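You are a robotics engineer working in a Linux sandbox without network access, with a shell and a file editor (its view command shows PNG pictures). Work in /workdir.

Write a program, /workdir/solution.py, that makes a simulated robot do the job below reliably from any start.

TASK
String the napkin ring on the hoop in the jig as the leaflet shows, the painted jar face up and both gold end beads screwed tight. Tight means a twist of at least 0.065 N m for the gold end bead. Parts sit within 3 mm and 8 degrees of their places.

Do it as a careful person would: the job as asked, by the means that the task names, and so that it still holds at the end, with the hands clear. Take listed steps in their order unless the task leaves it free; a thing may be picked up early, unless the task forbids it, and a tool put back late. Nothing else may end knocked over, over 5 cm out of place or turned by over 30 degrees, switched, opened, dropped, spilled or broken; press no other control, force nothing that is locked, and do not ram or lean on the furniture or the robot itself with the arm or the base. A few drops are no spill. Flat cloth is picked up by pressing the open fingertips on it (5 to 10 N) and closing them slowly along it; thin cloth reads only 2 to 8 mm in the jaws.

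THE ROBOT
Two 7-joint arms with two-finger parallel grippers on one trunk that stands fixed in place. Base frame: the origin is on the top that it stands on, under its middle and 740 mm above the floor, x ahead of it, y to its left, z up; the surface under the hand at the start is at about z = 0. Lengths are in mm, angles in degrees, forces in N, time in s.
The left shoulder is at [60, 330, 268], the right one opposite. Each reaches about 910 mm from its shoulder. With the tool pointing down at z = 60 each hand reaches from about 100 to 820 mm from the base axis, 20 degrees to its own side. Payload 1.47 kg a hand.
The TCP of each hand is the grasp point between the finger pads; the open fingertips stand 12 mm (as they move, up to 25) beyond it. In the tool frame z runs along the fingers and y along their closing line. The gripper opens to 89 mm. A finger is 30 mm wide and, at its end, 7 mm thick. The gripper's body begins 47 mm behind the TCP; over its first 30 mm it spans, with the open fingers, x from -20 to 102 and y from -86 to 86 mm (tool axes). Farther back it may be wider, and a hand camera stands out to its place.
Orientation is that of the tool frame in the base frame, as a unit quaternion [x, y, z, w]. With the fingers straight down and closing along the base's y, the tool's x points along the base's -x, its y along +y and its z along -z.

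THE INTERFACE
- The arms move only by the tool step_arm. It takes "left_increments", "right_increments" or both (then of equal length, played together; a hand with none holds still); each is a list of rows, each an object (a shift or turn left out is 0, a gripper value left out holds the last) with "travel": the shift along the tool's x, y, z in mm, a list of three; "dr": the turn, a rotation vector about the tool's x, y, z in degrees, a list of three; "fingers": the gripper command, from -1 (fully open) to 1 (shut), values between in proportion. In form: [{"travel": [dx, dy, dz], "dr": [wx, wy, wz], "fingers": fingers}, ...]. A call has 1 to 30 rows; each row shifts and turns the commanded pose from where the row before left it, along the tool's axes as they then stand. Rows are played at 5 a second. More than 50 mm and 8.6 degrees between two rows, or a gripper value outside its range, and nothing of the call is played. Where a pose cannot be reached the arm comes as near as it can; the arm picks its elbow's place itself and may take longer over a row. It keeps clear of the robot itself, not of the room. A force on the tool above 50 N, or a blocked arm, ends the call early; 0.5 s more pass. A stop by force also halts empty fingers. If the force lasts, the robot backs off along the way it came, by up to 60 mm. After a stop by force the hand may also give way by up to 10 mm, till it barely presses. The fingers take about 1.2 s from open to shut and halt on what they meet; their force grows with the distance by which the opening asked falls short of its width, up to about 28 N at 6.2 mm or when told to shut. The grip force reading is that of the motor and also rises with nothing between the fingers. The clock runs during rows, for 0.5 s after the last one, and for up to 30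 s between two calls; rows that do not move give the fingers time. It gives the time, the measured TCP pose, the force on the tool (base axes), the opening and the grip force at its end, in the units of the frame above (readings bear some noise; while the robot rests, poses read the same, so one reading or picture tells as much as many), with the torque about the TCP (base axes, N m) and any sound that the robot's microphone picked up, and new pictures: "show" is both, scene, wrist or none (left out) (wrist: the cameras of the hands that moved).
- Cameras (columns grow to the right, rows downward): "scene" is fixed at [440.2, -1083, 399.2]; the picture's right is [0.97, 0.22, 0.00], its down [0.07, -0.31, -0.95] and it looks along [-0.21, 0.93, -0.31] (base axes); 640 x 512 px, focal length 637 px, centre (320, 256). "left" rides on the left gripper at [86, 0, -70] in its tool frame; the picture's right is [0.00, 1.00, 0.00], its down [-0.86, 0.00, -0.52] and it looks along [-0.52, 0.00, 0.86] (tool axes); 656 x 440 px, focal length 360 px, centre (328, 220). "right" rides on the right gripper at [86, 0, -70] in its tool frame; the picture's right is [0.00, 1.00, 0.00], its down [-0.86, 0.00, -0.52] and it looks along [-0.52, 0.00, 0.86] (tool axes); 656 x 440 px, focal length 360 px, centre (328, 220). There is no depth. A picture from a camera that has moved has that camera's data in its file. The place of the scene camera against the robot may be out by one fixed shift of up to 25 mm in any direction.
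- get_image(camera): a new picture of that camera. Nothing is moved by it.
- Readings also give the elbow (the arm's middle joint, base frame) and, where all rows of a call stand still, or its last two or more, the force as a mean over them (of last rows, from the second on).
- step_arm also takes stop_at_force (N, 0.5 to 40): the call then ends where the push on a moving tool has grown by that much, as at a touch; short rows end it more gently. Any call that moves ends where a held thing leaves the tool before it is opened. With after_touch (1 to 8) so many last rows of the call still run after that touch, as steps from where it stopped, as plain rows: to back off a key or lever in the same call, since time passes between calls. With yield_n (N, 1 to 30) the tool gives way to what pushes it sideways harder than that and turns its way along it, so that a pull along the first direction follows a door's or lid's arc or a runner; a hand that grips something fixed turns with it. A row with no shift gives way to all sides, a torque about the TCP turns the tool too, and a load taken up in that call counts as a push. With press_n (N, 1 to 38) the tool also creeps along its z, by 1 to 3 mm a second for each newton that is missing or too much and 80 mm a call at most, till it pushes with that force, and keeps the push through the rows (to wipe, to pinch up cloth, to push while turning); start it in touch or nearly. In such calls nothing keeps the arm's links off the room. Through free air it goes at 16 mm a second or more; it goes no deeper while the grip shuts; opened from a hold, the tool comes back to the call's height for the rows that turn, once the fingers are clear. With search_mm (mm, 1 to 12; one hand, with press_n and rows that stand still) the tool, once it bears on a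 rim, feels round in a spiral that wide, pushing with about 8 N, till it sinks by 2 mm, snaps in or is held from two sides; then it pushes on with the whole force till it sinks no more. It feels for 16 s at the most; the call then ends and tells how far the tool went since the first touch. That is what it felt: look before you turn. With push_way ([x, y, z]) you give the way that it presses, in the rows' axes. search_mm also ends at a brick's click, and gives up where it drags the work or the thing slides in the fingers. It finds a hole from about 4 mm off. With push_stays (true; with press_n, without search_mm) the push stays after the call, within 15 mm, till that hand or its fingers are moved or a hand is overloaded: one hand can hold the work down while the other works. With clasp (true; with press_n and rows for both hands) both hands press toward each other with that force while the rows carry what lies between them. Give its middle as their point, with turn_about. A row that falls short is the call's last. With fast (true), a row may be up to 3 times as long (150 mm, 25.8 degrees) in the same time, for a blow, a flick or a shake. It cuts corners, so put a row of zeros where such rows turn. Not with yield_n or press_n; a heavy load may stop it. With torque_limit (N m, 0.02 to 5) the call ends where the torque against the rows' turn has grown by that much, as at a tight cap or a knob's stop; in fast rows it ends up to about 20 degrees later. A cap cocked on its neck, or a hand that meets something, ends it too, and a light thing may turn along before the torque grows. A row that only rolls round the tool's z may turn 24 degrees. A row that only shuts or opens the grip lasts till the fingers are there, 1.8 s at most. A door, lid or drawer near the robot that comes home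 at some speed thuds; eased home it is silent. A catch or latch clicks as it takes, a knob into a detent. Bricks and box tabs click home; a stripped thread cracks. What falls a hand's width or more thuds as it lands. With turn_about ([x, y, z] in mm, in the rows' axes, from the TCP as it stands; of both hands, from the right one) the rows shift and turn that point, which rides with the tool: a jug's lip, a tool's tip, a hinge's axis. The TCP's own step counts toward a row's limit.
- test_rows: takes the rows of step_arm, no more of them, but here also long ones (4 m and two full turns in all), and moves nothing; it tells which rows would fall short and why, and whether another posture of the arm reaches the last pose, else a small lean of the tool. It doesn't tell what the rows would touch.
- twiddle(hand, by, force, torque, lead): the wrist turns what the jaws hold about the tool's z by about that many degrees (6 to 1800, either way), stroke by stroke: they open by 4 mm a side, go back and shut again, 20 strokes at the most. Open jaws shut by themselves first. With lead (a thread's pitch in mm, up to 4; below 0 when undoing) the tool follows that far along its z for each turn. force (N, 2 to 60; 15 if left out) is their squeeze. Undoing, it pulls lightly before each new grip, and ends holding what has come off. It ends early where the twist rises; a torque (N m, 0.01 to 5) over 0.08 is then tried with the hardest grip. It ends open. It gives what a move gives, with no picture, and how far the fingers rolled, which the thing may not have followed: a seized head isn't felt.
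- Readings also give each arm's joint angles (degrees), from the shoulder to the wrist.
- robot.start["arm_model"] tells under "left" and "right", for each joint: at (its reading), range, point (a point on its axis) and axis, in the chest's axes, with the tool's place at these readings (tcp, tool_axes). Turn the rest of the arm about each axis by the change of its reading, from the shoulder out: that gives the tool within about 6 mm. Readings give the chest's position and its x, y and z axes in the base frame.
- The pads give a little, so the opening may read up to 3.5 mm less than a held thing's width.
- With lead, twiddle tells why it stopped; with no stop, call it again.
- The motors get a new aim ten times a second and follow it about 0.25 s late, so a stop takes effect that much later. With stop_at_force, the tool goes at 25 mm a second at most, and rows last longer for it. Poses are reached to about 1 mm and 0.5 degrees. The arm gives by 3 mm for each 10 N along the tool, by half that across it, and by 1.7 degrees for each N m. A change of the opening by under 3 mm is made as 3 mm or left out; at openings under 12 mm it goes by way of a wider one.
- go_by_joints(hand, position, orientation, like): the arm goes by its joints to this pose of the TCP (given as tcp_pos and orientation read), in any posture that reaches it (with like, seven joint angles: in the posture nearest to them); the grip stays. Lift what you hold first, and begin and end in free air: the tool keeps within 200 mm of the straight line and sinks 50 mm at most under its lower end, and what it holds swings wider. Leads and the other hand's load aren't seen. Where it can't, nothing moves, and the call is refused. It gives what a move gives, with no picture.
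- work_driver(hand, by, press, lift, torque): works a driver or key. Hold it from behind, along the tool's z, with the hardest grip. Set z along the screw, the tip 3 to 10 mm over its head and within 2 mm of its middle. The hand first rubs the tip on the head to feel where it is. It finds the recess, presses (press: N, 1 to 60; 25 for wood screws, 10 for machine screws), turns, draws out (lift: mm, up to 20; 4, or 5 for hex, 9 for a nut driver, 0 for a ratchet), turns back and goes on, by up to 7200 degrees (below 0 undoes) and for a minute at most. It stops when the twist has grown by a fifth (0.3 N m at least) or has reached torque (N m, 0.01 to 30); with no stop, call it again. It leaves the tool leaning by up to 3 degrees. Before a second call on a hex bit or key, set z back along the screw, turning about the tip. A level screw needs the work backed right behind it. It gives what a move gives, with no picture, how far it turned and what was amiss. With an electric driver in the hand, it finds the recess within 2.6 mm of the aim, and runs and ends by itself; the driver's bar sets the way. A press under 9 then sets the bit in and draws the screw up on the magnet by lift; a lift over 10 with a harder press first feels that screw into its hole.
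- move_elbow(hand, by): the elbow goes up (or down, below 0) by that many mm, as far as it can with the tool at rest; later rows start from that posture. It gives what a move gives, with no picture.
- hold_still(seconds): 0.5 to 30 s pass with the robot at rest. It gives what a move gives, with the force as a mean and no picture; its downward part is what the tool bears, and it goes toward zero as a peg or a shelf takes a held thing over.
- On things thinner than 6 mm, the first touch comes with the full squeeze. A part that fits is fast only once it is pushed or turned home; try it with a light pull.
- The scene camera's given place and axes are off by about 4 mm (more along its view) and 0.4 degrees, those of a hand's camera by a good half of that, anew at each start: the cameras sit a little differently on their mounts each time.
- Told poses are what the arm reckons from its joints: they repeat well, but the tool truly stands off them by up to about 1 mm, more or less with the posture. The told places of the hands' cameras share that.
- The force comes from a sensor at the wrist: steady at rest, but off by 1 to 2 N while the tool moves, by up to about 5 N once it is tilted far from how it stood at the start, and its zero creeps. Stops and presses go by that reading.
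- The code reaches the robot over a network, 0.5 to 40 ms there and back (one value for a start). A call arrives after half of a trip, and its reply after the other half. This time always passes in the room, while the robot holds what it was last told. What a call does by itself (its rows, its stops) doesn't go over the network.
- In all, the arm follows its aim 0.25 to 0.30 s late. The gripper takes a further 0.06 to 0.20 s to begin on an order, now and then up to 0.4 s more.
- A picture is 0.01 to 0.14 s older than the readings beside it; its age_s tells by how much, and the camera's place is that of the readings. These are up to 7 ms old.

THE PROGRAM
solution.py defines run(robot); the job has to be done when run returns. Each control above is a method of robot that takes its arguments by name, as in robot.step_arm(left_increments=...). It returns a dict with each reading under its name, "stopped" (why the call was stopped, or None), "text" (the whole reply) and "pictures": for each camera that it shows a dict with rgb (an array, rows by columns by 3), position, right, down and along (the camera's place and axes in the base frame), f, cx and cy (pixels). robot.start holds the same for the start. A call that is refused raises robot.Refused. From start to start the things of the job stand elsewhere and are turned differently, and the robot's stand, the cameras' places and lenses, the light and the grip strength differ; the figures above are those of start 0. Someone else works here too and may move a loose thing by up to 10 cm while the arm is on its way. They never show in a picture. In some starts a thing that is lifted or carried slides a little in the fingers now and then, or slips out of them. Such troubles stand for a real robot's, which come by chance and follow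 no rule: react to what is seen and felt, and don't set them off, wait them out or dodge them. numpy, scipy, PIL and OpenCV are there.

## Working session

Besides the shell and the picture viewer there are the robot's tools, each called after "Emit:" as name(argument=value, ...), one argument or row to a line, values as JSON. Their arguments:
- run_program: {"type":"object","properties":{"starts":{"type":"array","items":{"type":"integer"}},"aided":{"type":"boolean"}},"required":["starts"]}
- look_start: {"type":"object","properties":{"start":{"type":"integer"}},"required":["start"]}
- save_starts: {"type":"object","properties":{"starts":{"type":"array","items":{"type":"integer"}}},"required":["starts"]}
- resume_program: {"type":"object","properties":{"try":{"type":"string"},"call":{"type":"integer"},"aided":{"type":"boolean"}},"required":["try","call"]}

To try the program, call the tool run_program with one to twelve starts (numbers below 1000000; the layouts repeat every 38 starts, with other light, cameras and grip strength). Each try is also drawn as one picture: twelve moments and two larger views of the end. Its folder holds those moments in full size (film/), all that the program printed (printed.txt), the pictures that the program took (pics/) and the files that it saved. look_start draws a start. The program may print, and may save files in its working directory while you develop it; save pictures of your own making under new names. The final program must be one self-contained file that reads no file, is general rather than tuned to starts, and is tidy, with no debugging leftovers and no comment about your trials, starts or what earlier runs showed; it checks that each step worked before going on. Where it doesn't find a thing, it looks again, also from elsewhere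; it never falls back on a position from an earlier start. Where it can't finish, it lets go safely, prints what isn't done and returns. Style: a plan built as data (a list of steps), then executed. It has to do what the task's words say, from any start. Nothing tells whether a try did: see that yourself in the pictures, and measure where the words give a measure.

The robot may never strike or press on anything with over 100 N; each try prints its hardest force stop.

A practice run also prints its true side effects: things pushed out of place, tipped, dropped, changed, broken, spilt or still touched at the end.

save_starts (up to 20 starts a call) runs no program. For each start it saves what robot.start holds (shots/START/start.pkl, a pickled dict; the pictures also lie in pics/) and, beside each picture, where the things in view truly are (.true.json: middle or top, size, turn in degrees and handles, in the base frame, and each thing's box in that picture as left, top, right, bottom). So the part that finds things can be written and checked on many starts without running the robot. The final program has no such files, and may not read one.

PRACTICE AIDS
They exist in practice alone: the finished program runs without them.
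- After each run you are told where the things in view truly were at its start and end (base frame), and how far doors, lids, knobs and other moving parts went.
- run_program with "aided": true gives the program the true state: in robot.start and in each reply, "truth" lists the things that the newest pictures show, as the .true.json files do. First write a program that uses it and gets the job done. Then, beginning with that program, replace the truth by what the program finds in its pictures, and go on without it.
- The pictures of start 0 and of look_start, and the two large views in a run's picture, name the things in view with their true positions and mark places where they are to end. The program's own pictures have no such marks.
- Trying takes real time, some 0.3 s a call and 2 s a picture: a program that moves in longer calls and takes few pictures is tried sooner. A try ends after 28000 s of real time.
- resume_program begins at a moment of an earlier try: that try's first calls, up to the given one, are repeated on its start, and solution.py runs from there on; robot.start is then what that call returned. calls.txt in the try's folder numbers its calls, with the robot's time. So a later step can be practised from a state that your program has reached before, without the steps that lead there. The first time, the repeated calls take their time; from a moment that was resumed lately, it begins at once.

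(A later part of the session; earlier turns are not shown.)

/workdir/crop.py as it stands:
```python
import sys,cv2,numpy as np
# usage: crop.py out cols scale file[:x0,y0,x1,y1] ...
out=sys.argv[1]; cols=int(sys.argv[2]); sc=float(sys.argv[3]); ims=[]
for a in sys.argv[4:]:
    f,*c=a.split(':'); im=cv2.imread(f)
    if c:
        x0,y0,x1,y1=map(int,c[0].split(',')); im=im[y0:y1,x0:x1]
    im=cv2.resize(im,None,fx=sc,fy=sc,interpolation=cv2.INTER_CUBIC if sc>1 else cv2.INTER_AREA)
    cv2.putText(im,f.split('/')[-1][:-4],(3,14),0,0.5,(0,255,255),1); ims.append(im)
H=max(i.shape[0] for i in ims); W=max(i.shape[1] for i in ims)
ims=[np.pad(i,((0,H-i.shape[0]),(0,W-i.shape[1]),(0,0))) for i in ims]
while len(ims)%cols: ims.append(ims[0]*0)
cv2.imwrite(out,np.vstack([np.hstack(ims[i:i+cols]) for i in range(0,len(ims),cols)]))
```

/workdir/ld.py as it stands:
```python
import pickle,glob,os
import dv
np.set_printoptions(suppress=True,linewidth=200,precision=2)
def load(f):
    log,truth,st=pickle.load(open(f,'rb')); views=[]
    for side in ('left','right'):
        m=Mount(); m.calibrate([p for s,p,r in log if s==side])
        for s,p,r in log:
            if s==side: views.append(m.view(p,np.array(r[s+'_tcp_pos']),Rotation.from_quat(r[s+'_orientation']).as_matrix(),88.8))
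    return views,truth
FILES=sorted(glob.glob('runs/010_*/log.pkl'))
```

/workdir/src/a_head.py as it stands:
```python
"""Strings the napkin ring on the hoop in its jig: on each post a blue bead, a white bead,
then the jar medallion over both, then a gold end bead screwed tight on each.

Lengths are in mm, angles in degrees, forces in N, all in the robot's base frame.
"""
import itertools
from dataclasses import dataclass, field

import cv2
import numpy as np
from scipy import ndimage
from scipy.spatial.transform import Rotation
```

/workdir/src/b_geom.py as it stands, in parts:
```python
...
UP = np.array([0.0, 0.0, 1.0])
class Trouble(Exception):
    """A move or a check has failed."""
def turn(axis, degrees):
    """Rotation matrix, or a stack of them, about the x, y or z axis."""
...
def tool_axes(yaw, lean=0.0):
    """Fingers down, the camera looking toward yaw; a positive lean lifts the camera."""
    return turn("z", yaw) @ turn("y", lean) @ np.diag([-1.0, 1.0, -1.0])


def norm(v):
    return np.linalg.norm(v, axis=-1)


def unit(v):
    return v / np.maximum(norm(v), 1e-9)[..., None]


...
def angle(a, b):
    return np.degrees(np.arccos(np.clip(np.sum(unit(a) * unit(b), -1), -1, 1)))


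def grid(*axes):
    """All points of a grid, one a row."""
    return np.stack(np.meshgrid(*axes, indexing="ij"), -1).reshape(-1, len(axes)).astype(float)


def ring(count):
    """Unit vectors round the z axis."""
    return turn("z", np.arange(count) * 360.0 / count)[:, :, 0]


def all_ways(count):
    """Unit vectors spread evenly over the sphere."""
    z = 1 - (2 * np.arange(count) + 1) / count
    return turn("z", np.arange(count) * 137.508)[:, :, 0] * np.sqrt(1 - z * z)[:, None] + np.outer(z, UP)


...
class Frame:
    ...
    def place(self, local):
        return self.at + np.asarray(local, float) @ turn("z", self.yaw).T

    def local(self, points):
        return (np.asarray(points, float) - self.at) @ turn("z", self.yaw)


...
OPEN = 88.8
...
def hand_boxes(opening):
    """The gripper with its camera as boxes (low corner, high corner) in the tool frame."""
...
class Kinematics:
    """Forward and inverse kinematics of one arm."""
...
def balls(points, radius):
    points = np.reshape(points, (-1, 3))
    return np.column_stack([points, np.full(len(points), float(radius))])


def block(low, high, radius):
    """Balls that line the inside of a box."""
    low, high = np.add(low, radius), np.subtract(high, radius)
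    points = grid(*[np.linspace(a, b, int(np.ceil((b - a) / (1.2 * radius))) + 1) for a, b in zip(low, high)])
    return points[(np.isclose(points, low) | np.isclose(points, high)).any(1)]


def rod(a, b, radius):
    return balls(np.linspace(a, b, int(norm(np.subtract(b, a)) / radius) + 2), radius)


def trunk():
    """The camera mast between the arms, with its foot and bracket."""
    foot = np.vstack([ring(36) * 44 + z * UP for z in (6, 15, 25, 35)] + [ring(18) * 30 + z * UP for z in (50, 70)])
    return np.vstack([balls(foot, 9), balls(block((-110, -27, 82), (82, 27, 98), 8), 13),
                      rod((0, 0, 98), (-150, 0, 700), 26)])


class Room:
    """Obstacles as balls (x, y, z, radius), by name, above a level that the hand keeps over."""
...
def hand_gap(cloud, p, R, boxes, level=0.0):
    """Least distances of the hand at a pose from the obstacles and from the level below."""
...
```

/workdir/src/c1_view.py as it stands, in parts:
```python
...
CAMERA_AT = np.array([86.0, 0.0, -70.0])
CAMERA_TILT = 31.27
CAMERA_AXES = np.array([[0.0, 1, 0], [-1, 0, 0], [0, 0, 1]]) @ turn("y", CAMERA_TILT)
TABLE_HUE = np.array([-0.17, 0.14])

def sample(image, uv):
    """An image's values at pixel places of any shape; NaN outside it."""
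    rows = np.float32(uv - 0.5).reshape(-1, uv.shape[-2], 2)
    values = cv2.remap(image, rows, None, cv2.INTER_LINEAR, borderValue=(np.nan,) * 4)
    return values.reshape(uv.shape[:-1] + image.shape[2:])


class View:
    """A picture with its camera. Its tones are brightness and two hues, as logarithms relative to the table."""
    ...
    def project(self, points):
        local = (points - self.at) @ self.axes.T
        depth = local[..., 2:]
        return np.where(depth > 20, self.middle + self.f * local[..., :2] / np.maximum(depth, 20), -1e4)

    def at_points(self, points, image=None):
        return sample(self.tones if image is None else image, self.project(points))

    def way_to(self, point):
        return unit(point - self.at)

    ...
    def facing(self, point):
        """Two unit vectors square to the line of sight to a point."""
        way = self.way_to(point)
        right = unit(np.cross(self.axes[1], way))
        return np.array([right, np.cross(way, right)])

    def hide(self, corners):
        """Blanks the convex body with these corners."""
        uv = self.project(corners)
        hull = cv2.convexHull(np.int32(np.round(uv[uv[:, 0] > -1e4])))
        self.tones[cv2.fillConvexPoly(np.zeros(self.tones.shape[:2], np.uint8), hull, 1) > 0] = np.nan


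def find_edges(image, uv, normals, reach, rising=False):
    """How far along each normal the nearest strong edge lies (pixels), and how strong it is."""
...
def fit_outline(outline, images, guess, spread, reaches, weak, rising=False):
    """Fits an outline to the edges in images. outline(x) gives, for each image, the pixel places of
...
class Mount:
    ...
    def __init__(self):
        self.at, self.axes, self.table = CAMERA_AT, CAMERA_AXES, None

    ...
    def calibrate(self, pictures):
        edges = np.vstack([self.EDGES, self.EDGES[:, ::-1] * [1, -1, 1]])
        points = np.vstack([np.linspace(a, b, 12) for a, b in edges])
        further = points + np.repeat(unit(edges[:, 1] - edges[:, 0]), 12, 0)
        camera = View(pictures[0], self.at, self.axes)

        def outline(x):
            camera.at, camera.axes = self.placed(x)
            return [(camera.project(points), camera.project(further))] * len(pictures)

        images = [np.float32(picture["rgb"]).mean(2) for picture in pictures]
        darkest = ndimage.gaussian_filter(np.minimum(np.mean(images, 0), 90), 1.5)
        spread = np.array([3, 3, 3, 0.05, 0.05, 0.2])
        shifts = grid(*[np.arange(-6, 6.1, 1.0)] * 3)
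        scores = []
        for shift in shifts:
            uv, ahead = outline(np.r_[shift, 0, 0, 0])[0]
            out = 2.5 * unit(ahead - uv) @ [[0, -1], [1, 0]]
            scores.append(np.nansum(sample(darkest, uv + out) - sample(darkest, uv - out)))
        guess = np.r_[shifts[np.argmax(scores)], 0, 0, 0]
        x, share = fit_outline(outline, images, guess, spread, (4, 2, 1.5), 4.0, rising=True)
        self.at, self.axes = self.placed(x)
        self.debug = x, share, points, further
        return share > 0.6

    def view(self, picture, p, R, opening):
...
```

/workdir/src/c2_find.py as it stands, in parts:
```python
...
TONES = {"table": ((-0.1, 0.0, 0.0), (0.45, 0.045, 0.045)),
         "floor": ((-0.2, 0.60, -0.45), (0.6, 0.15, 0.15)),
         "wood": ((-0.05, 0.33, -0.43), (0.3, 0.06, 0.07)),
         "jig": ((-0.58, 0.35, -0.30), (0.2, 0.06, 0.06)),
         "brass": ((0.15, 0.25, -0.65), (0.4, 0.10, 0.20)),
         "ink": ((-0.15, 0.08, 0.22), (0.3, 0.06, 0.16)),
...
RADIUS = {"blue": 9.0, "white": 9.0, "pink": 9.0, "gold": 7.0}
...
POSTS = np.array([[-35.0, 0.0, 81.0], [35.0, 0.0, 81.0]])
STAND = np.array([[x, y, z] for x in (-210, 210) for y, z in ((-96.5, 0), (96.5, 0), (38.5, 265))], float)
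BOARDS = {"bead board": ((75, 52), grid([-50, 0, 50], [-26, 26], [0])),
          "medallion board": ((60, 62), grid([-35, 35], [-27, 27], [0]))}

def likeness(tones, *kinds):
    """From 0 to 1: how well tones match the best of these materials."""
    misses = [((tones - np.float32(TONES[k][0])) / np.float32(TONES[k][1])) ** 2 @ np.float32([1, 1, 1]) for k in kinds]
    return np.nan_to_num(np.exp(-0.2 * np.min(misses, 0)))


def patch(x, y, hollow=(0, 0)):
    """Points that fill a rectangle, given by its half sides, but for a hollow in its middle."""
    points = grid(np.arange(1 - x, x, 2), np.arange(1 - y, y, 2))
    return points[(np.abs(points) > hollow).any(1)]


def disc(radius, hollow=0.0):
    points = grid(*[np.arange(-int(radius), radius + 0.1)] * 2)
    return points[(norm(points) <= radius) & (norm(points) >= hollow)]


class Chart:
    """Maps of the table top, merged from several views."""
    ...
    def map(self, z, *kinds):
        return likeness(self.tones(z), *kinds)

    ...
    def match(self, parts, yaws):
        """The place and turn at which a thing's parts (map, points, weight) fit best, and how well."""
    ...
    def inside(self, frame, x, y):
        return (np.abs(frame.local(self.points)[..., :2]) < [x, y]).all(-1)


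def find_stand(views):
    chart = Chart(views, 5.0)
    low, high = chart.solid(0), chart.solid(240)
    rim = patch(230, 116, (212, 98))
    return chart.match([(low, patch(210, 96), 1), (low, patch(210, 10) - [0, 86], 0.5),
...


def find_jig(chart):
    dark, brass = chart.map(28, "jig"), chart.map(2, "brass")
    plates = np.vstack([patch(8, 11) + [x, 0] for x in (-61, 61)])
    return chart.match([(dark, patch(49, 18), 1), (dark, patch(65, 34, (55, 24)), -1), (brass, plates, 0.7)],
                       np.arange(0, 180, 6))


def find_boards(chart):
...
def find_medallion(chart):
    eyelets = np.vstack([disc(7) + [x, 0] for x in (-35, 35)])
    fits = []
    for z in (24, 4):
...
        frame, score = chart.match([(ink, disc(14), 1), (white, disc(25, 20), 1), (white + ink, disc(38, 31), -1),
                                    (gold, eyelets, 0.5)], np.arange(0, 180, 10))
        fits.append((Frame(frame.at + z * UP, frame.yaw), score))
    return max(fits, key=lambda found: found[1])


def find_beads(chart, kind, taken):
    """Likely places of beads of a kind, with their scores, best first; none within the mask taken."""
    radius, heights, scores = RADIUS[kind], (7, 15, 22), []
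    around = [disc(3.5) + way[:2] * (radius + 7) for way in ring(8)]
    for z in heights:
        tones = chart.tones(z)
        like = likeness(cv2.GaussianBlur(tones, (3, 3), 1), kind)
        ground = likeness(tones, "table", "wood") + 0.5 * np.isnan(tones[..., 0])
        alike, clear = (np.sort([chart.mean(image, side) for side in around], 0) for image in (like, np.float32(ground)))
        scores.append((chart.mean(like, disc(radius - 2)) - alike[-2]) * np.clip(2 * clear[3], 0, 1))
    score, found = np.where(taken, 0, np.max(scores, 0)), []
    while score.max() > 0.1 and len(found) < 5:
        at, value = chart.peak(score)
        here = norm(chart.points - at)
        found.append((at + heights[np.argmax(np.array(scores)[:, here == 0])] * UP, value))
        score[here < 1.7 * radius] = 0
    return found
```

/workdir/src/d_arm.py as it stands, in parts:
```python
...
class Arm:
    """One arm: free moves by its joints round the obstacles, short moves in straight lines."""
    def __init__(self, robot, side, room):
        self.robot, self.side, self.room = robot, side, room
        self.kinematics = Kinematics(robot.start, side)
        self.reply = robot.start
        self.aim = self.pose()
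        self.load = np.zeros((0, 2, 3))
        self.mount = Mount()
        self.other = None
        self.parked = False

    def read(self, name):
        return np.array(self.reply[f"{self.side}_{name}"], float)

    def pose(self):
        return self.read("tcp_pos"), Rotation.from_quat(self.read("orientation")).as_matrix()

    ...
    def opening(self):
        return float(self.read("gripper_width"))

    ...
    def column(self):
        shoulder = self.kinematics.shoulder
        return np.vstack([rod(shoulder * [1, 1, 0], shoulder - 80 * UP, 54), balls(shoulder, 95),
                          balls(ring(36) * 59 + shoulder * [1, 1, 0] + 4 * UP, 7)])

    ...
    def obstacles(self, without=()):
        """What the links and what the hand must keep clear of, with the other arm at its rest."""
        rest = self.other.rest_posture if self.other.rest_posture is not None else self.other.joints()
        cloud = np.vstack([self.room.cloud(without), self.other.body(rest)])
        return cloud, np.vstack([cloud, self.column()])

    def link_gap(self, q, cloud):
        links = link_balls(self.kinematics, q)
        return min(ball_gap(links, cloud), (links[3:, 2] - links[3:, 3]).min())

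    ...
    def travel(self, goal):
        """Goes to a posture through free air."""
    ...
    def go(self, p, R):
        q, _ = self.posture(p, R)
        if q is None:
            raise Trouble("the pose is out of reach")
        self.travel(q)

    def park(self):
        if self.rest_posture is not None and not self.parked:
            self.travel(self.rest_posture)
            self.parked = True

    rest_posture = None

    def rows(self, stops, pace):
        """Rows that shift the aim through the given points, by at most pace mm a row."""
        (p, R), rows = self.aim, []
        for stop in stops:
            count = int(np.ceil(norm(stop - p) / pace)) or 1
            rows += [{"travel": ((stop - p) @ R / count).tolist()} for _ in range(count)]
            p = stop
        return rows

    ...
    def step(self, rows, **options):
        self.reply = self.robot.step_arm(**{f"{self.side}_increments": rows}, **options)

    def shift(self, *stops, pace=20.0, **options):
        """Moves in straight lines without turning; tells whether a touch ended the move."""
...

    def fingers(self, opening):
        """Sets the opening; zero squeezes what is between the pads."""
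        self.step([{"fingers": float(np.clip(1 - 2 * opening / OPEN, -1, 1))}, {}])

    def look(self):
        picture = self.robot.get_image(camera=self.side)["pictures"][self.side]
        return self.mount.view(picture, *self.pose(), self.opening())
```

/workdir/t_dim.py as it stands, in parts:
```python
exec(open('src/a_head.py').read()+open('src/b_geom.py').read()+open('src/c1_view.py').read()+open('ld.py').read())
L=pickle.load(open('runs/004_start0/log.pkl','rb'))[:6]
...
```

```bash
cd /workdir; sed -i 's/likeness(cv2.blur(tones, (3, 3)), kind)/likeness(cv2.GaussianBlur(tones, (3, 3), 1), kind)/' src/c2_find.py; python3 t_find.py 0 12 | grep -v leaflet
```

```text
     blue 0.69[2,-1] 0.67[2,-1] 0.30[13,14] 0.21 FALSE(200,20) 0.18 FALSE(-28,288) | white 0.88[2,-1] 0.87[6,-1] 0.61 FALSE(784,-382) 0.47[10,14] 0.40 FALSE(594,50) | pink 0.87[2,0] 0.86[6,-7] 0.13 FALSE(172,-124) | gold 0.78[1,1] 0.61[2,0] 0.34[12,15] 0.34[11,16] 0.28 FALSE(188,-146)  t 1.9 1.6 4.6 1.6 4.4
     blue 0.65[4,-1] 0.60[2,-1] 0.33 FALSE(744,20) 0.31 FALSE(266,-210) 0.28 FALSE(592,-298) | white 0.79[1,-1] 0.79[0,-1] 0.29 FALSE(480,-242) 0.28 FALSE(710,-262) 0.26 FALSE(114,-396) | pink 0.81[1,0] 0.78[1,-7] | gold 0.82[1,1] 0.82[2,1] 0.40 FALSE(158,-4) 0.17 FALSE(164,26) 0.15 FALSE(242,30)  t 1.3 1.0 2.8 1.0 4.6
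     blue 0.54[3,0] 0.52[6,14] 0.17 FALSE(10,268) 0.14 FALSE(512,-54) 0.13 FALSE(24,260) | white 0.90[2,-1] 0.69[4,0] 0.37 FALSE(392,-188) 0.32 FALSE(254,-88) 0.31 FALSE(556,-236) | pink 0.80[1,0] 0.76[2,0] | gold 0.81[1,1] 0.45[2,8] 0.21 FALSE(386,-182) 0.18 FALSE(548,-120) 0.17 FALSE(270,-116)  t 1.5 1.3 3.2 1.1 4.9
     blue 0.71[1,-1] 0.68[2,-1] 0.16 FALSE(18,-268) 0.15 FALSE(-40,-296) 0.13 FALSE(-24,-290) | white 0.91[1,-1] 0.90[1,-1] 0.31 FALSE(452,128) 0.29 FALSE(668,258) 0.29 FALSE(120,-394) | pink 0.90[2,0] 0.90[1,0] | gold 0.81[1,1] 0.66[2,1] 0.16 FALSE(556,200) 0.15 FALSE(356,16) 0.14 FALSE(378,12)  t 1.5 0.9 2.8 1.1 3.9
     blue 0.63[2,0] 0.55[2,0] 0.11 FALSE(0,274) 0.11 FALSE(182,16) 0.11 FALSE(80,-478) | white 0.89[1,-1] 0.54[4,-7] 0.29 FALSE(130,-74) 0.27 FALSE(316,336) 0.25 FALSE(280,332) | pink 0.90[3,0] 0.90[4,0] 0.16 FALSE(302,282) | gold 0.73[3,1] 0.40[3,1] 0.15 FALSE(218,312) 0.14 FALSE(252,186) 0.14 FALSE(308,332)  t 1.1 1.0 3.1 1.2 4.4
     blue 0.65[1,6] 0.55[1,0] 0.16 FALSE(554,48) 0.16 FALSE(-18,282) 0.15 FALSE(-4,274) | white 0.90[2,0] 0.88[1,-1] 0.67 FALSE(720,-496) 0.57 FALSE(742,-492) 0.50 FALSE(714,-480) | pink 0.92[1,0] 0.90[1,0] | gold 0.65[2,1] 0.62[3,1] 0.16 FALSE(586,234) 0.15 FALSE(718,212) 0.13 FALSE(592,164)  t 1.3 1.1 3.3 1.3 4.5
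     blue 0.73[1,-1] 0.66[1,-1] 0.14 FALSE(436,-48) | white 0.83[2,7] 0.83[3,0] 0.74 FALSE(730,442) 0.58 FALSE(818,432) 0.49 FALSE(720,430) | pink 0.89[1,0] 0.86[1,0] | gold 0.82[2,1] 0.78[1,1] 0.24 FALSE(224,-112) 0.17 FALSE(352,-106) 0.14 FALSE(738,-46)  t 1.3 0.9 2.6 1.0 3.7
     blue 0.55[9,7] 0.52[1,-1] 0.21 FALSE(102,4) 0.18[8,-1] 0.13 FALSE(284,-278) | white 0.81[2,0] 0.80[3,-1] 0.39 FALSE(80,480) 0.39 FALSE(70,502) 0.35 FALSE(456,-406) | pink 0.86[1,0] 0.86[2,0] 0.33 FALSE(152,-218) 0.24 FALSE(140,-146) | gold 0.80[3,1] 0.67[3,1] 0.55 FALSE(254,-432) 0.18 FALSE(432,-420) 0.16 FALSE(420,-422)  t 1.1 1.3 4.3 1.5 4.6
     blue 0.67[4,-1] 0.55[0,-1] 0.13 FALSE(426,-50) 0.12 FALSE(488,-48) 0.11 FALSE(64,36) | white 0.89[1,-1] 0.87[2,0] 0.56 FALSE(890,304) 0.50 FALSE(738,322) 0.33 FALSE(550,-150) | pink 0.90[1,0] 0.82[4,-7] | gold 0.78[1,0] 0.77[1,1] 0.18 FALSE(616,-30) 0.18 FALSE(388,-248) 0.16 FALSE(314,-136)  t 1.1 0.9 2.6 1.0 3.7
     blue 0.52[1,-1] 0.45[5,7] 0.16 FALSE(490,52) 0.15 FALSE(-12,-282) 0.15 FALSE(-30,-290) | white 0.81[2,-1] 0.72[2,-1] 0.42 FALSE(286,232) 0.39 FALSE(116,-396) 0.36 FALSE(392,222) | pink 0.84[1,-7] 0.81[1,0] | gold 0.81[1,1] 0.77[2,1] 0.22 FALSE(280,130) 0.19 FALSE(436,70) 0.18 FALSE(742,34)  t 1.1 0.9 2.6 1.0 4.0
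     blue 0.63[4,-1] 0.54 FALSE(342,440) 0.47[3,0] 0.13 FALSE(226,252) 0.13 FALSE(-18,280) | white 0.89[1,-1] 0.85[3,-1] 0.40 FALSE(476,410) 0.34 FALSE(86,-482) 0.30 FALSE(94,-462) | pink 0.83[4,-7] 0.82[4,-7] 0.34 FALSE(300,420) 0.12[12,0] 0.11[11,0] | gold 0.83[3,1] 0.80[1,1] 0.76 FALSE(194,304) 0.42 FALSE(324,274) 0.23 FALSE(284,398)  t 1.2 0.9 2.7 1.0 3.9
     blue 0.64[1,-1] 0.51[4,7] 0.18 FALSE(-38,290) 0.16 FALSE(8,268) 0.15 FALSE(-14,280) | white 0.82[2,7] 0.77[4,0] 0.46 FALSE(802,-390) 0.26 FALSE(480,-350) 0.25 FALSE(358,434) | pink 0.89[4,0] 0.86[4,0] | gold 0.76[1,1] 0.63[2,1] 0.25 FALSE(560,-308) 0.23 FALSE(94,-36) 0.16 FALSE(210,-96)  t 1.1 0.9 2.7 1.0 4.0
```

```bash
cd /workdir; python3 - <<'E'
import pickle,numpy as np
from scipy.spatial.transform import Rotation
for e in pickle.load(open('runs/013_start2/log.pkl','rb')):
    r=e[3]; R=Rotation.from_quat(r['right_orientation']).as_matrix()
    print(e[0],r['t'],r['right_joint angles'],round(np.degrees(np.arctan2(-R[1,0],-R[0,0])),1),[ (k,v) for k,v in r.items() if 'allow' in k])
E
ls runs/013_start2/film; python3 crop.py v/o.png 4 0.5 $(ls runs/013_start2/film/*.png | tail -12)
```

```text
gold 125.4 [36.1, 27.1, 0.4, 99.2, -0.1, 53.8, 111.3] 105.1 [("right joints allow a turn about the tool's z of", [70.0, -320.0])]
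goldover 130.6 [43.5, 5.0, -9.5, 131.4, 1.2, 43.6, -56.7] -90.2 [("right joints allow a turn about the tool's z of", [230.0, -120.0])]
goldin 132.7 [43.3, 6.2, -9.3, 131.9, 1.6, 41.9, -57.0] -90.2 [("right joints allow a turn about the tool's z of", [230.0, -120.0])]
tw 151.3 [44.1, 6.3, -10.0, 131.7, 1.3, 42.2, 123.6] 89.6 []
tw 178.1 [35.8, 6.2, -1.7, 132.1, 0.1, 41.6, 124.5] 89.5 []
tw 212.8 [27.9, 6.5, 6.2, 131.9, -1.8, 41.7, 77.4] 138.2 []
tw 224.5 [28.2, 6.6, 5.9, 131.8, -1.8, 41.7, 84.4] 131.1 []
00_0s.png
01_13s.png
02_31s.png
03_45s.png
04_58s.png
05_71s.png
06_90s.png
07_102s.png
08_116s.png
09_130s.png
10_213s.png
11_224s.png
```

View /workdir/v/o.png

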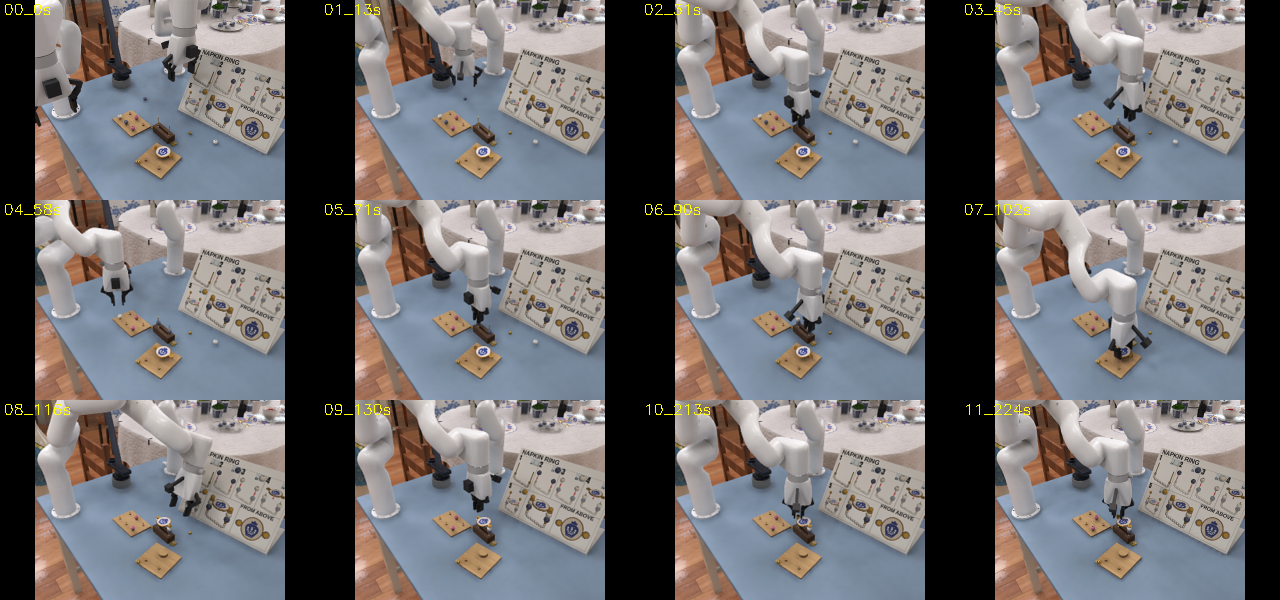

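```bash
cd /workdir; python3 - <<'E'
s=open('src/c1_view.py').read()
s=s.replace('''        self.debug = x, share, points, further
''','')
s=s.replace('''        uv = self.project(corners)
        hull = cv2.convexHull(np.int32(np.round(uv[uv[:, 0] > -1e4])))
        self.tones[cv2.fillConvexPoly(np.zeros(self.tones.shape[:2], np.uint8), hull, 1) > 0] = np.nan
''','''        uv = self.project(corners)
        uv = np.int32(np.round(uv[uv[:, 0] > -1e4]))
        if len(uv):
            covered = cv2.fillConvexPoly(np.zeros(self.rgb.shape[:2], np.uint8), cv2.convexHull(uv), 1) > 0
            self.tones[covered] = self.rgb[covered] = np.nan
''')
s=s.replace("TABLE_HUE = np.array([-0.17, 0.14])","TABLE_HUE = np.array([-0.14, 0.11])")
open('src/c1_view.py','w').write(s)

s=open('src/c2_find.py').read()
s=s.replace('''def likeness(tones, *kinds):
    """From 0 to 1: how well tones match the best of these materials."""
    misses = [((tones - np.float32(TONES[k][0])) / np.float32(TONES[k][1])) ** 2 @ np.float32([1, 1, 1]) for k in kinds]
''','''def likeness(tones, *kinds, slack=(1, 1, 1)):
    """From 0 to 1: how well tones match the best of these materials."""
    misses = [(tones - np.float32(mean)) ** 2 @ np.float32(np.multiply(spread, slack) ** -2)
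              for mean, spread in map(TONES.get, kinds)]
''')
s=s.replace('''    return chart.match([(low, patch(210, 96), 1), (low, patch(210, 10) - [0, 86], 0.5),
                        (low, rim[rim[:, 1] < 0], -1), (high, patch(205, 6) + [0, 30], 0.5),
                        (high, patch(205, 6) - [0, 40], -0.5)], np.arange(0, 360, 6))''','''    return chart.match([(low, patch(210, 96), 1), (low, patch(210, 10) - [0, 86], 0.5),
                        (low, rim[rim[:, 1] < 0], -1), (high, patch(205, 6) + [0, 30], 0.5)], np.arange(0, 360, 6))''')
s=s.replace('''        white, ink, gold = (chart.map(z, kind) for kind in ("white", "ink", "gold"))
''','''        white, ink = chart.map(z, "white"), chart.map(z, "ink")
        gold = likeness(chart.tones(z), "gold", slack=(3, 2, 1)) - chart.map(z, "wood", "table")
''')
s=s.replace('''        ground = likeness(tones, "table", "wood") + 0.5 * np.isnan(tones[..., 0])
        alike, clear = (np.sort([chart.mean(image, side) for side in around], 0) for image in (like, np.float32(ground)))
        scores.append((chart.mean(like, disc(radius - 2)) - alike[-2]) * np.clip(2 * clear[3], 0, 1))''','''        alike, ground = (np.sort([chart.mean(image, side) for side in around], 0)
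                         for image in (like, likeness(tones, "table", "wood")))
        scores.append((chart.mean(like, disc(radius - 2)) - alike[-2]) * np.clip(2 * ground[3:6].mean(0), 0, 1))''')
open('src/c2_find.py','w').write(s)

s=open('src/b_geom.py').read()
s+='''

def in_sight(cloud, eye, point, margin):
    """Whether the line of sight to a point passes all obstacles by a margin, but for its last stretch."""
    way, length = unit(eye - point), norm(eye - point)
    along = np.clip((cloud[:, :3] - point) @ way, 14, length)
    return (norm(cloud[:, :3] - point - along[:, None] * way) - cloud[:, 3]).min() > margin
'''
open('src/b_geom.py','w').write(s)
E
cat > src/c3_close.py <<'E'


# ---------------------------------------------------------------- measuring things from near by

WAYS = all_ways(1500)
SHADE = (4, 1.6, 1.6)


def spot_ball(views, kind, guess, reach):
    """Where, within reach of a guess, the views best show a ball of this colour, and how clearly."""
    places = guess + grid(*[np.linspace(-r, r, 2 * int(r / 1.5) + 1) for r in reach])
    radius, steps, scores = RADIUS[kind], np.arange(-50.0, 51), []
    inner, outer = (np.histogram2d(*points.T, bins=[np.arange(-14.5, 15)] * 2)[0] / len(points)
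                    for points in (disc(radius - 1), disc(radius + 4, radius + 1)))
    for view in views:
        across, way = view.facing(guess), view.way_to(guess)
        tones = view.at_points(guess + grid(steps, steps).reshape(101, 101, 2) @ across)
        like = likeness(cv2.GaussianBlur(tones, (5, 5), 1.3), kind, slack=SHADE)
        sight = places - view.at
        flat = sight * (norm(guess - view.at) / (sight @ way))[:, None] @ across.T
        scores.append(np.nan_to_num(sample(cv2.filter2D(like, -1, inner - outer), flat[:, ::-1] + 50.5)))
    score = np.mean(scores, 0)
    return places[np.argmax(score - 0.002 * norm(places - guess))], score.max()


def fit_ball(views, kind, guess, spread):
    """A bead's middle from its outline in the views, and the share of the outline that shows."""
    circle = ring(48)[:, :2]

    def outline(at):
        rims = [view.project(at + RADIUS[kind] * circle @ view.facing(at)) for view in views]
        return [(rim, np.roll(rim, -1, 0) - np.roll(rim, 1, 0) + rim) for rim in rims]

    return fit_outline(outline, [view.rgb for view in views], guess, spread, (6, 3, 2, 1.5), 2.5)
E
cat > src/e_bench.py <<'E'


# ---------------------------------------------------------------- the bench and what lies on it

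# Where the left camera stands for the survey (x, y), with the tool's yaw and lean; the right one mirrors it.
SURVEY = [(400, 440, -150, 25), (560, 290, -170, 31), (720, 110, 170, 31),
          (470, 60, 180, 25), (320, 130, -160, 10), (250, 60, -170, 20)]


@dataclass(eq=False)
class Bead:
    kind: str
    at: np.ndarray
    hole: np.ndarray = None


class Bench:
    """Both arms, and what is known of the things before them."""

    def __init__(self, robot):
        self.room = Room()
        self.arms = [Arm(robot, side, self.room) for side in ("left", "right")]
        self.arms[0].other, self.arms[1].other = self.arms[::-1]
        self.jig = self.medallion = self.ground = None
        self.beads, self.tips, self.surveys = [], None, 0

    def get_ready(self):
        """Takes both hands above all that stands on the table, each to its rest."""
        self.room.level = 285
        for arm in self.arms:
            if arm.aim[0][2] < 330:
                arm.shift(np.r_[arm.aim[0][:2], 330], pace=30)
        for arm in self.arms:
            rest = arm.kinematics.shoulder * [1, 1, 0] + [220, arm.sign * 250, 350]
            posture = arm.posture(rest, tool_axes(-arm.sign * 150))[0]
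            arm.travel(posture)
            arm.rest_posture, arm.parked = posture, True

    def overview(self):
        """Pictures of the whole table from above, each time from somewhat different places."""
        offset, views = turn("z", 140 * self.surveys)[:, 0] * 45 * (self.surveys > 0), []
        self.surveys += 1
        for arm in sorted(self.arms, key=lambda arm: arm.parked):
            arm.fingers(OPEN)
            shots = []
            for x, y, yaw, lean in SURVEY:
                R = tool_axes(arm.sign * yaw, lean)
                with suppress(Trouble):
                    arm.go(np.array([x, arm.sign * y, 435.0]) + offset - R @ CAMERA_AT, R)
                    shots.append((arm.picture(), *arm.pose(), arm.opening()))
            if not arm.mount.known and not (shots and arm.mount.calibrate([shot[0] for shot in shots])):
                raise Trouble(f"the {arm.side} camera doesn't show its fingers")
            views += [arm.mount.view(*shot) for shot in shots]
        robot = [np.vstack([ring(12) * 70 + arm.kinematics.shoulder * [1, 1, z] for z in (0, 1.2)]) for arm in self.arms]
        robot += [np.vstack([ring(12) * 55, ring(12) * 55 + 40 * UP]), grid([-110, 85], [-30, 30], [75, 105])]
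        for view, body in itertools.product(views, robot):
            view.hide(body)
        return views

    def survey(self):
        """Finds the leaflet, the jig, the boards and the loose parts."""
        self.read_overview(self.overview())

    def read_overview(self, views):
        def hide(corners):
            for view in views:
                view.hide(corners)

        things = {}
        stand, score = find_stand(views)
        if score < 0.9:
            raise Trouble("the leaflet isn't in sight")
        if self.jig is None:
            jig, score = find_jig(Chart(views, 3.0))
            if score < 0.7:
                raise Trouble("the jig isn't in sight")
            self.jig, self.tips = jig, jig.place(POSTS)
        stand.yaw += 180 * (stand.local(self.jig.at)[1] > 0)
        slope = grid(np.linspace(-210, 210, 30), np.linspace(0, 1, 21))
        faces = [np.outer(slope[:, 0], [1, 0, 0]) + [0, y, 0] + np.outer(slope[:, 1], [0, 38.5 - y, 265]) for y in (-90, 90)]
        things["leaflet"] = balls(stand.place(np.vstack(faces)), 14)
        things["jig"] = np.vstack([balls(self.jig.place(block((-49, -18, 0), (49, 18, 30), 5)), 6),
                                   balls(self.jig.place(grid([-66, -58, 58, 66], [-8, 0, 8], [0])), 5)])
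        hide(stand.place(STAND * [1.04, 1.08, 1.04]))
        hide(self.jig.place(grid([-50, 50], [-19, 19], [0, 31])))
        for tip in self.tips:
            hide(tip + grid([-9, 9], [-9, 9], [-50, 8]))

        chart, fine = Chart(views, 3.0), Chart(views, 2.0)
        taken = fine.inside(self.jig, 73, 18)
        medallion, score = find_medallion(chart)
        self.medallion = medallion if score > 1.0 else None
        for name, (board, score) in find_boards(chart).items():
            (x, y), pegs = BOARDS[name]
            if self.medallion and name == "medallion board" and norm(medallion.at - board.at) < 45:
                board.yaw += 90 * np.round((medallion.yaw - board.yaw) / 90)
            if score > 0.45:
                things[name] = np.vstack([balls(board.place(block((-x, -y, 0), (x, y, 8), 4)), 4.3),
                                          balls(board.place(pegs + 10 * UP), 5), balls(board.place(pegs + 19 * UP), 4)])
        if self.medallion:
            things["medallion"] = medallion_balls(medallion)
            hide(medallion.place(np.vstack([ring(16) * 30, grid([-43, 43], [-7, 7], [0])])))
            taken |= fine.inside(medallion, 44, 8) | fine.inside(medallion, 24, 24)
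        self.beads = []
        for kind in RADIUS:
            for rank, (at, score) in enumerate(find_beads(fine, kind, taken)):
                self.beads.append(Bead(kind, at))
                if score > (0.25 if rank < 2 else 0.5):
                    things[self.beads[-1]] = balls(at, RADIUS[kind] + 2)
        for post, tip in enumerate(self.tips):
            things[post] = self.room.things.get(post, rod(tip - 48 * UP, tip - 2 * UP, 4))
        self.room.things, self.room.level = {"trunk": trunk(), **things}, 20
        self.ground = chart.points[chart.mean(chart.map(0, "table"), disc(45)) > 0.6]

    def look_at(self, point, gain, own):
        """A close view of a point, from the open side that gain rates highest; None where no side gains."""
        options = []
        for azimuth, rise, distance in grid(np.arange(0, 360, 20), (22, 35, 50, 65, 85), (140, 190, 250)):
            way = turn("z", azimuth) @ turn("y", -rise)[:, 0]
            R = tool_axes(azimuth + 180, rise + CAMERA_TILT - 90)
            worth = gain(way) * np.sqrt(140 / distance)
            for arm in self.arms:
                change = angle(R[:, 1], arm.aim[1][:, 1]) / 1800 + 0.3 * arm.parked
                span = norm((point - arm.kinematics.shoulder)[:2])
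                options.append((worth * (1 - change - abs(span - 420) / 1000), arm, point + distance * way, R))
        cloud = self.room.cloud([own])
        for worth, arm, eye, R in sorted(options, key=lambda option: -option[0]):
            if worth <= 0:
                break
            p = eye - R @ CAMERA_AT
            if in_sight(cloud, eye, point, 5) and arm.clearance(p, R, hand_boxes(OPEN), level=12) > 12:
                posture, strain = arm.posture(p, R)
                if strain < 5:
                    with suppress(Trouble):
                        arm.travel(posture)
                        arm.fingers(OPEN)
                        return arm.look()
        return None


def medallion_balls(frame):
    points = np.vstack([ring(24) * 25, ring(12) * 15, [[0, 0, 0]], grid([-38, -32, 32, 38], [-3, 3], [0])])
    return balls(frame.place(points - 2.5 * UP), 4)
E
python3 - <<'E'
s=open('/workdir/src/a_head.py').read()
s=s.replace("import itertools\nfrom dataclasses import dataclass, field","import itertools\nfrom contextlib import suppress\nfrom dataclasses import dataclass")
open('/workdir/src/a_head.py','w').write(s)
s=open('/workdir/src/c1_view.py').read()
s=s.replace("self.at, self.axes, self.table = CAMERA_AT, CAMERA_AXES, None","self.at, self.axes, self.table, self.known = CAMERA_AT, CAMERA_AXES, None, False")
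s=s.replace("        return share > 0.6\n","        self.known = share > 0.6\n        return self.known\n")
s=s.replace("camera = View(pictures[0], self.at, self.axes)","camera = View(pictures[0], CAMERA_AT, CAMERA_AXES)")
open('/workdir/src/c1_view.py','w').write(s)
s=open('/workdir/src/d_arm.py').read()
s=s.replace('''        self.kinematics = Kinematics(robot.start, side)
''','''        self.sign = 1 if side == "left" else -1
        self.kinematics = Kinematics(robot.start, side)
''')
s=s.replace('''        self.other = None
        self.parked = False
''','''        self.other, self.rest_posture, self.parked = None, None, False
''').replace('''    rest_posture = None

''','')
s=s.replace('''    def link_gap(self''','''    def clearance(self, p, R, boxes, without=(), level=0.0):
        return min(hand_gap(self.obstacles(without)[1], p, R, boxes, level))

    def link_gap(self''')
a=s.index('    def fingers(')
s=s[:a]+'''    def fingers(self, opening):
        """Sets the opening; zero squeezes what is between the pads."""
        if opening == 0 or abs(opening - self.opening()) > 2:
            self.step([{"fingers": float(np.clip(1 - 2 * opening / OPEN, -1, 1))}, {}])

    def picture(self):
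        return self.robot.get_image(camera=self.side)["pictures"][self.side]

    def look(self):
        return self.mount.view(self.picture(), *self.pose(), self.opening())
'''
s=s.replace('''        cloud = np.vstack([self.room.cloud(without), self.other.body(rest)])
        return cloud, np.vstack([cloud, self.column()])''','''        cloud = np.vstack([self.room.cloud(without), self.other.body(rest)])
        return cloud, np.vstack([cloud, self.column()])''')
open('/workdir/src/d_arm.py','w').write(s)
E
cat > src/z_dev.py <<'E'


import pickle, time, traceback
np.set_printoptions(suppress=True,linewidth=200,precision=2)
LOG=[]; TAG=['']; TRUTH={}
def _picture(self):
    r=self.robot.get_image(camera=self.side); pic=r['pictures'][self.side]
    small=dict(pic); small['rgb']=cv2.imencode('.png',pic['rgb'])[1]
    LOG.append(dict(tag=TAG[0],side=self.side,pic=small,pose=self.pose(),opening=self.opening(),truth=r.get('truth'),mount=self.mount,t=self.reply['t']))
    for t in r.get('truth') or []: TRUTH[t['name'],tuple(t['centre'])]=t
    return pic
Arm.picture=_picture
def save_log():
    for e in LOG: m=e['mount']; e['mount']=(m.at,m.axes,m.table)
    pickle.dump(LOG,open('log.pkl','wb'))
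E
cat > src/x2.py <<'E'
def run(robot):
    b=Bench(robot)
    try:
        b.get_ready(); TAG[0]='survey'; b.survey()
        T=list(TRUTH.values())
        for t in T:
            kind=t['name'].split()[0]
            if kind not in('blue','white','gold'): continue
            c=np.array(t['centre'],float); cand=[x for x in b.beads if x.kind==kind]
            own=min(cand,key=lambda x:norm(x.at-c)); print(kind,c,t['tilt'],'rank',cand.index(own),own.at-c)
            if not (t['tilt'] or kind!='white' and c[0]%2): continue
            w=(WAYS[:,2]>-0.6)*1.0
            for n in range(6):
                TAG[0]=f"{kind} {c[0]:.0f},{c[1]:.0f}"; t0=time.process_time()
                vis=lambda way: np.clip((WAYS@way-0.35)/0.25,0,1)
                v=b.look_at(c,lambda way: w@vis(way)/1500,own)
                if v is None: print('none'); break
                w=w*(1-0.8*vis(-v.way_to(c)))
    finally: save_log()
E
cat > mk.sh <<'E'
#!/bin/bash
# mk.sh extra parts...
cd /workdir/src; cat a_head.py b_geom.py c1_view.py c2_find.py c3_close.py d_arm.py e_bench.py "$@" > ../solution.py
E
chmod +x mk.sh; ./mk.sh z_dev.py x2.py; python3 -c "import solution"
```

```text
(no output)
```

Emit:
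run_program(
  starts=[11,14,15,18],
  aided=true,
)

```text
start 11: the program ran to its end; ended at 281 s after 124 calls; force stops 0; side effects: none; picture: runs/018_start11/film.png
truly, at the start (base frame, mm): white bead middle [108.0, -164.0, 16.0], turned 59.0 degrees; blue bead middle [32.0, -203.0, 8.0], turned -57.0 degrees; blue bead middle [87.0, 4.0, 8.0], turned -74.0 degrees; white bead middle [194.0, -166.0, 22.0], turned -34.0 degrees; jar medallion middle [405.0, -373.0, 22.0], turned -63.0 degrees; gold end bead middle [249.0, -447.0, 6.0], turned 87.0 degrees; gold end bead middle [284.0, -406.0, 6.0], turned -47.0 degrees; napkin ring leaflet middle [439.0, -65.0, 133.0], turned -28.0 degrees; pink bead middle [152.0, -138.0, 22.0], turned -34.0 degrees; brass hoop middle [237.0, -279.0, 46.0], turned -45.0 degrees; pink bead middle [164.0, -209.0, 22.0], turned -34.0 degrees; bead board middle [138.0, -160.0, 12.0], turned -34.0 degrees
truly, at the end (base frame, mm): white bead middle [108.0, -164.0, 16.0], turned 59.0 degrees; blue bead middle [32.0, -203.0, 8.0], turned -57.0 degrees; blue bead middle [87.0, 4.0, 8.0], turned -74.0 degrees; white bead middle [194.0, -166.0, 22.0], turned -34.0 degrees; jar medallion middle [405.0, -373.0, 22.0], turned -63.0 degrees; gold end bead middle [249.0, -447.0, 6.0], turned 87.0 degrees; gold end bead middle [284.0, -406.0, 6.0], turned -47.0 degrees; medallion board middle [380.0, -385.0, 10.0], turned -63.0 degrees; brass hoop middle [237.0, -279.0, 46.0], turned -45.0 degrees; pink bead middle [164.0, -209.0, 22.0], turned -34.0 degrees; bead board middle [138.0, -160.0, 12.0], turned -34.0 degrees; pink bead middle [152.0, -138.0, 22.0], turned -34.0 degrees; napkin ring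 leaflet middle [439.0, -65.0, 133.0], turned -28.0 degrees
white [ 108. -164.   16.] 114 rank 1 [2. 2. 6.]
blue [  32. -203.    8.] 0 rank 0 [ 2. -1. -1.]
blue [87.  4.  8.] 0 rank 1 [-3. -2. -1.]
white [ 194. -166.   22.] 0 rank 0 [-2.  0.  0.]
gold [ 249. -447.    6.] 0 rank 0 [1. 1. 1.]
gold [ 284. -406.    6.] 129 rank 1 [0. 0. 1.]

start 14: the program ran to its end; ended at 120 s after 81 calls; force stops 0; side effects: none; picture: runs/018_start14/film.png
truly, at the start (base frame, mm): white bead middle [292.0, -181.0, 22.0], turned -24.0 degrees; blue bead middle [329.0, -215.0, 16.0], turned 68.0 degrees; blue bead middle [196.0, 14.0, 8.0], turned 165.0 degrees; white bead middle [375.0, -27.0, 8.0], turned 38.0 degrees; jar medallion middle [595.0, -59.0, 22.0], turned 7.0 degrees; gold end bead middle [491.0, -22.0, 6.0], turned 66.0 degrees; gold end bead middle [655.0, -175.0, 7.0], turned 129.0 degrees; pink bead middle [384.0, -222.0, 22.0], turned -24.0 degrees; pink bead middle [359.0, -154.0, 22.0], turned -24.0 degrees; bead board middle [349.0, -178.0, 12.0], turned -24.0 degrees; napkin ring leaflet middle [582.0, 162.0, 133.0], turned -7.0 degrees; brass hoop middle [465.0, -80.0, 46.0], turned 0.0 degrees; medallion board middle [599.0, -85.0, 10.0], turned 7.0 degrees
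truly, at the end (base frame, mm): white bead middle [292.0, -181.0, 22.0], turned -24.0 degrees; blue bead middle [329.0, -215.0, 16.0], turned 68.0 degrees; blue bead middle [196.0, 14.0, 8.0], turned 165.0 degrees; white bead middle [375.0, -27.0, 8.0], turned 38.0 degrees; jar medallion middle [595.0, -59.0, 22.0], turned 7.0 degrees; gold end bead middle [491.0, -22.0, 6.0], turned 66.0 degrees; gold end bead middle [655.0, -175.0, 7.0], turned 129.0 degrees; medallion board middle [599.0, -85.0, 10.0], turned 7.0 degrees; brass hoop middle [465.0, -80.0, 46.0], turned 0.0 degrees; pink bead middle [384.0, -222.0, 22.0], turned -24.0 degrees; pink bead middle [359.0, -154.0, 22.0], turned -24.0 degrees; bead board middle [349.0, -178.0, 12.0], turned -24.0 degrees; napkin ring leaflet middle [582.0, 162.0, 133.0], turned -7.0 degrees
white [ 292. -181.   22.] 0 rank 0 [-2.  1.  0.]
blue [ 329. -215.   16.] 0 rank 1 [-1.  1.  6.]
blue [196.  14.   8.] 0 rank 0 [ 0.  2. -1.]
white [375. -27.   8.] 0 rank 1 [-1.  1. -1.]
gold [491. -22.   6.] 0 rank 0 [-1.  2.  1.]
gold [ 655. -175.    7.] 57 rank 1 [-1.  1.  0.]

start 15: the program ran to its end; ended at 135 s after 83 calls; force stops 0; side effects: none; picture: runs/018_start15/film.png
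truly, at the start (base frame, mm): white bead middle [688.0, 147.0, 8.0], turned 131.0 degrees; blue bead middle [707.0, 72.0, 16.0], turned -4.0 degrees; blue bead middle [817.0, -15.0, 8.0], turned -177.0 degrees; white bead middle [524.0, 18.0, 8.0], turned -18.0 degrees; jar medallion middle [329.0, 143.0, 22.0], turned 173.0 degrees; gold end bead middle [437.0, 82.0, 6.0], turned -113.0 degrees; gold end bead middle [288.0, -39.0, 6.0], turned 163.0 degrees; medallion board middle [332.0, 170.0, 10.0], turned 173.0 degrees; brass hoop middle [535.0, 80.0, 46.0], turned 180.0 degrees; napkin ring leaflet middle [672.0, -151.0, 133.0], turned 180.0 degrees; pink bead middle [646.0, 89.0, 22.0], turned 178.0 degrees; pink bead middle [695.0, 36.0, 22.0], turned 178.0 degrees; bead board middle [695.0, 62.0, 12.0], turned 178.0 degrees
truly, at the end (base frame, mm): white bead middle [688.0, 147.0, 8.0], turned 131.0 degrees; blue bead middle [707.0, 72.0, 16.0], turned -4.0 degrees; blue bead middle [817.0, -15.0, 8.0], turned -177.0 degrees; white bead middle [524.0, 18.0, 8.0], turned -18.0 degrees; jar medallion middle [329.0, 143.0, 22.0], turned 173.0 degrees; gold end bead middle [437.0, 82.0, 6.0], turned -113.0 degrees; gold end bead middle [288.0, -39.0, 6.0], turned 163.0 degrees; brass hoop middle [535.0, 80.0, 46.0], turned 180.0 degrees; medallion board middle [332.0, 170.0, 10.0], turned 173.0 degrees; pink bead middle [646.0, 89.0, 22.0], turned 178.0 degrees; pink bead middle [695.0, 36.0, 22.0], turned 178.0 degrees; bead board middle [695.0, 62.0, 12.0], turned 178.0 degrees; napkin ring leaflet middle [672.0, -151.0, 133.0], turned 180.0 degrees
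white [688. 147.   8.] 0 rank 1 [-2.  1. -1.]
blue [707.  72.  16.] 0 rank 1 [-1.  0. -1.]
blue [817. -15.   8.] 0 rank 0 [-3. -1. -1.]
white [524.  18.   8.] 0 rank 0 [-2.  0. -1.]
gold [437.  82.   6.] 180 rank 0 [-3.  0.  1.]
gold [288. -39.   6.] 0 rank 1 [-2.  1.  1.]

start 18: the program ran to its end; ended at 183 s after 99 calls; force stops 0; side effects: none; picture: runs/018_start18/film.png
truly, at the start (base frame, mm): white bead middle [116.0, -31.0, 22.0], turned -26.0 degrees; blue bead middle [239.0, -120.0, 8.0], turned 72.0 degrees; blue bead middle [73.0, 27.0, 8.0], turned -135.0 degrees; white bead middle [406.0, -143.0, 8.0], turned 10.0 degrees; jar medallion middle [470.0, -252.0, 22.0], turned -27.0 degrees; gold end bead middle [252.0, -192.0, 6.0], turned 62.0 degrees; gold end bead middle [563.0, -320.0, 6.0], turned -128.0 degrees; napkin ring leaflet middle [575.0, -106.0, 133.0], turned -49.0 degrees; medallion board middle [458.0, -276.0, 10.0], turned -27.0 degrees; brass hoop middle [308.0, -209.0, 46.0], turned -45.0 degrees; pink bead middle [206.0, -75.0, 22.0], turned -26.0 degrees; pink bead middle [184.0, -6.0, 22.0], turned -26.0 degrees
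truly, at the end (base frame, mm): white bead middle [116.0, -31.0, 22.0], turned -26.0 degrees; blue bead middle [239.0, -120.0, 8.0], turned 72.0 degrees; blue bead middle [73.0, 27.0, 8.0], turned -135.0 degrees; jar medallion middle [470.0, -252.0, 22.0], turned -27.0 degrees; gold end bead middle [252.0, -192.0, 6.0], turned 62.0 degrees; gold end bead middle [563.0, -320.0, 6.0], turned -128.0 degrees; medallion board middle [458.0, -276.0, 10.0], turned -27.0 degrees; napkin ring leaflet middle [575.0, -106.0, 133.0], turned -49.0 degrees; brass hoop middle [308.0, -209.0, 46.0], turned -45.0 degrees; pink bead middle [206.0, -75.0, 22.0], turned -26.0 degrees
white [116. -31.  22.] 0 rank 1 [-6. -1. -7.]
blue [ 239. -120.    8.] 114 rank 0 [-1. -2. -1.]
blue [73. 27.  8.] 114 rank 1 [-3.  1. -1.]
white [ 406. -143.    8.] 0 rank 0 [-2.  1. -1.]
gold [ 252. -192.    6.] 0 rank 1 [0. 0. 1.]
gold [ 563. -320.    6.] 0 rank 0 [1. 0. 1.]
```

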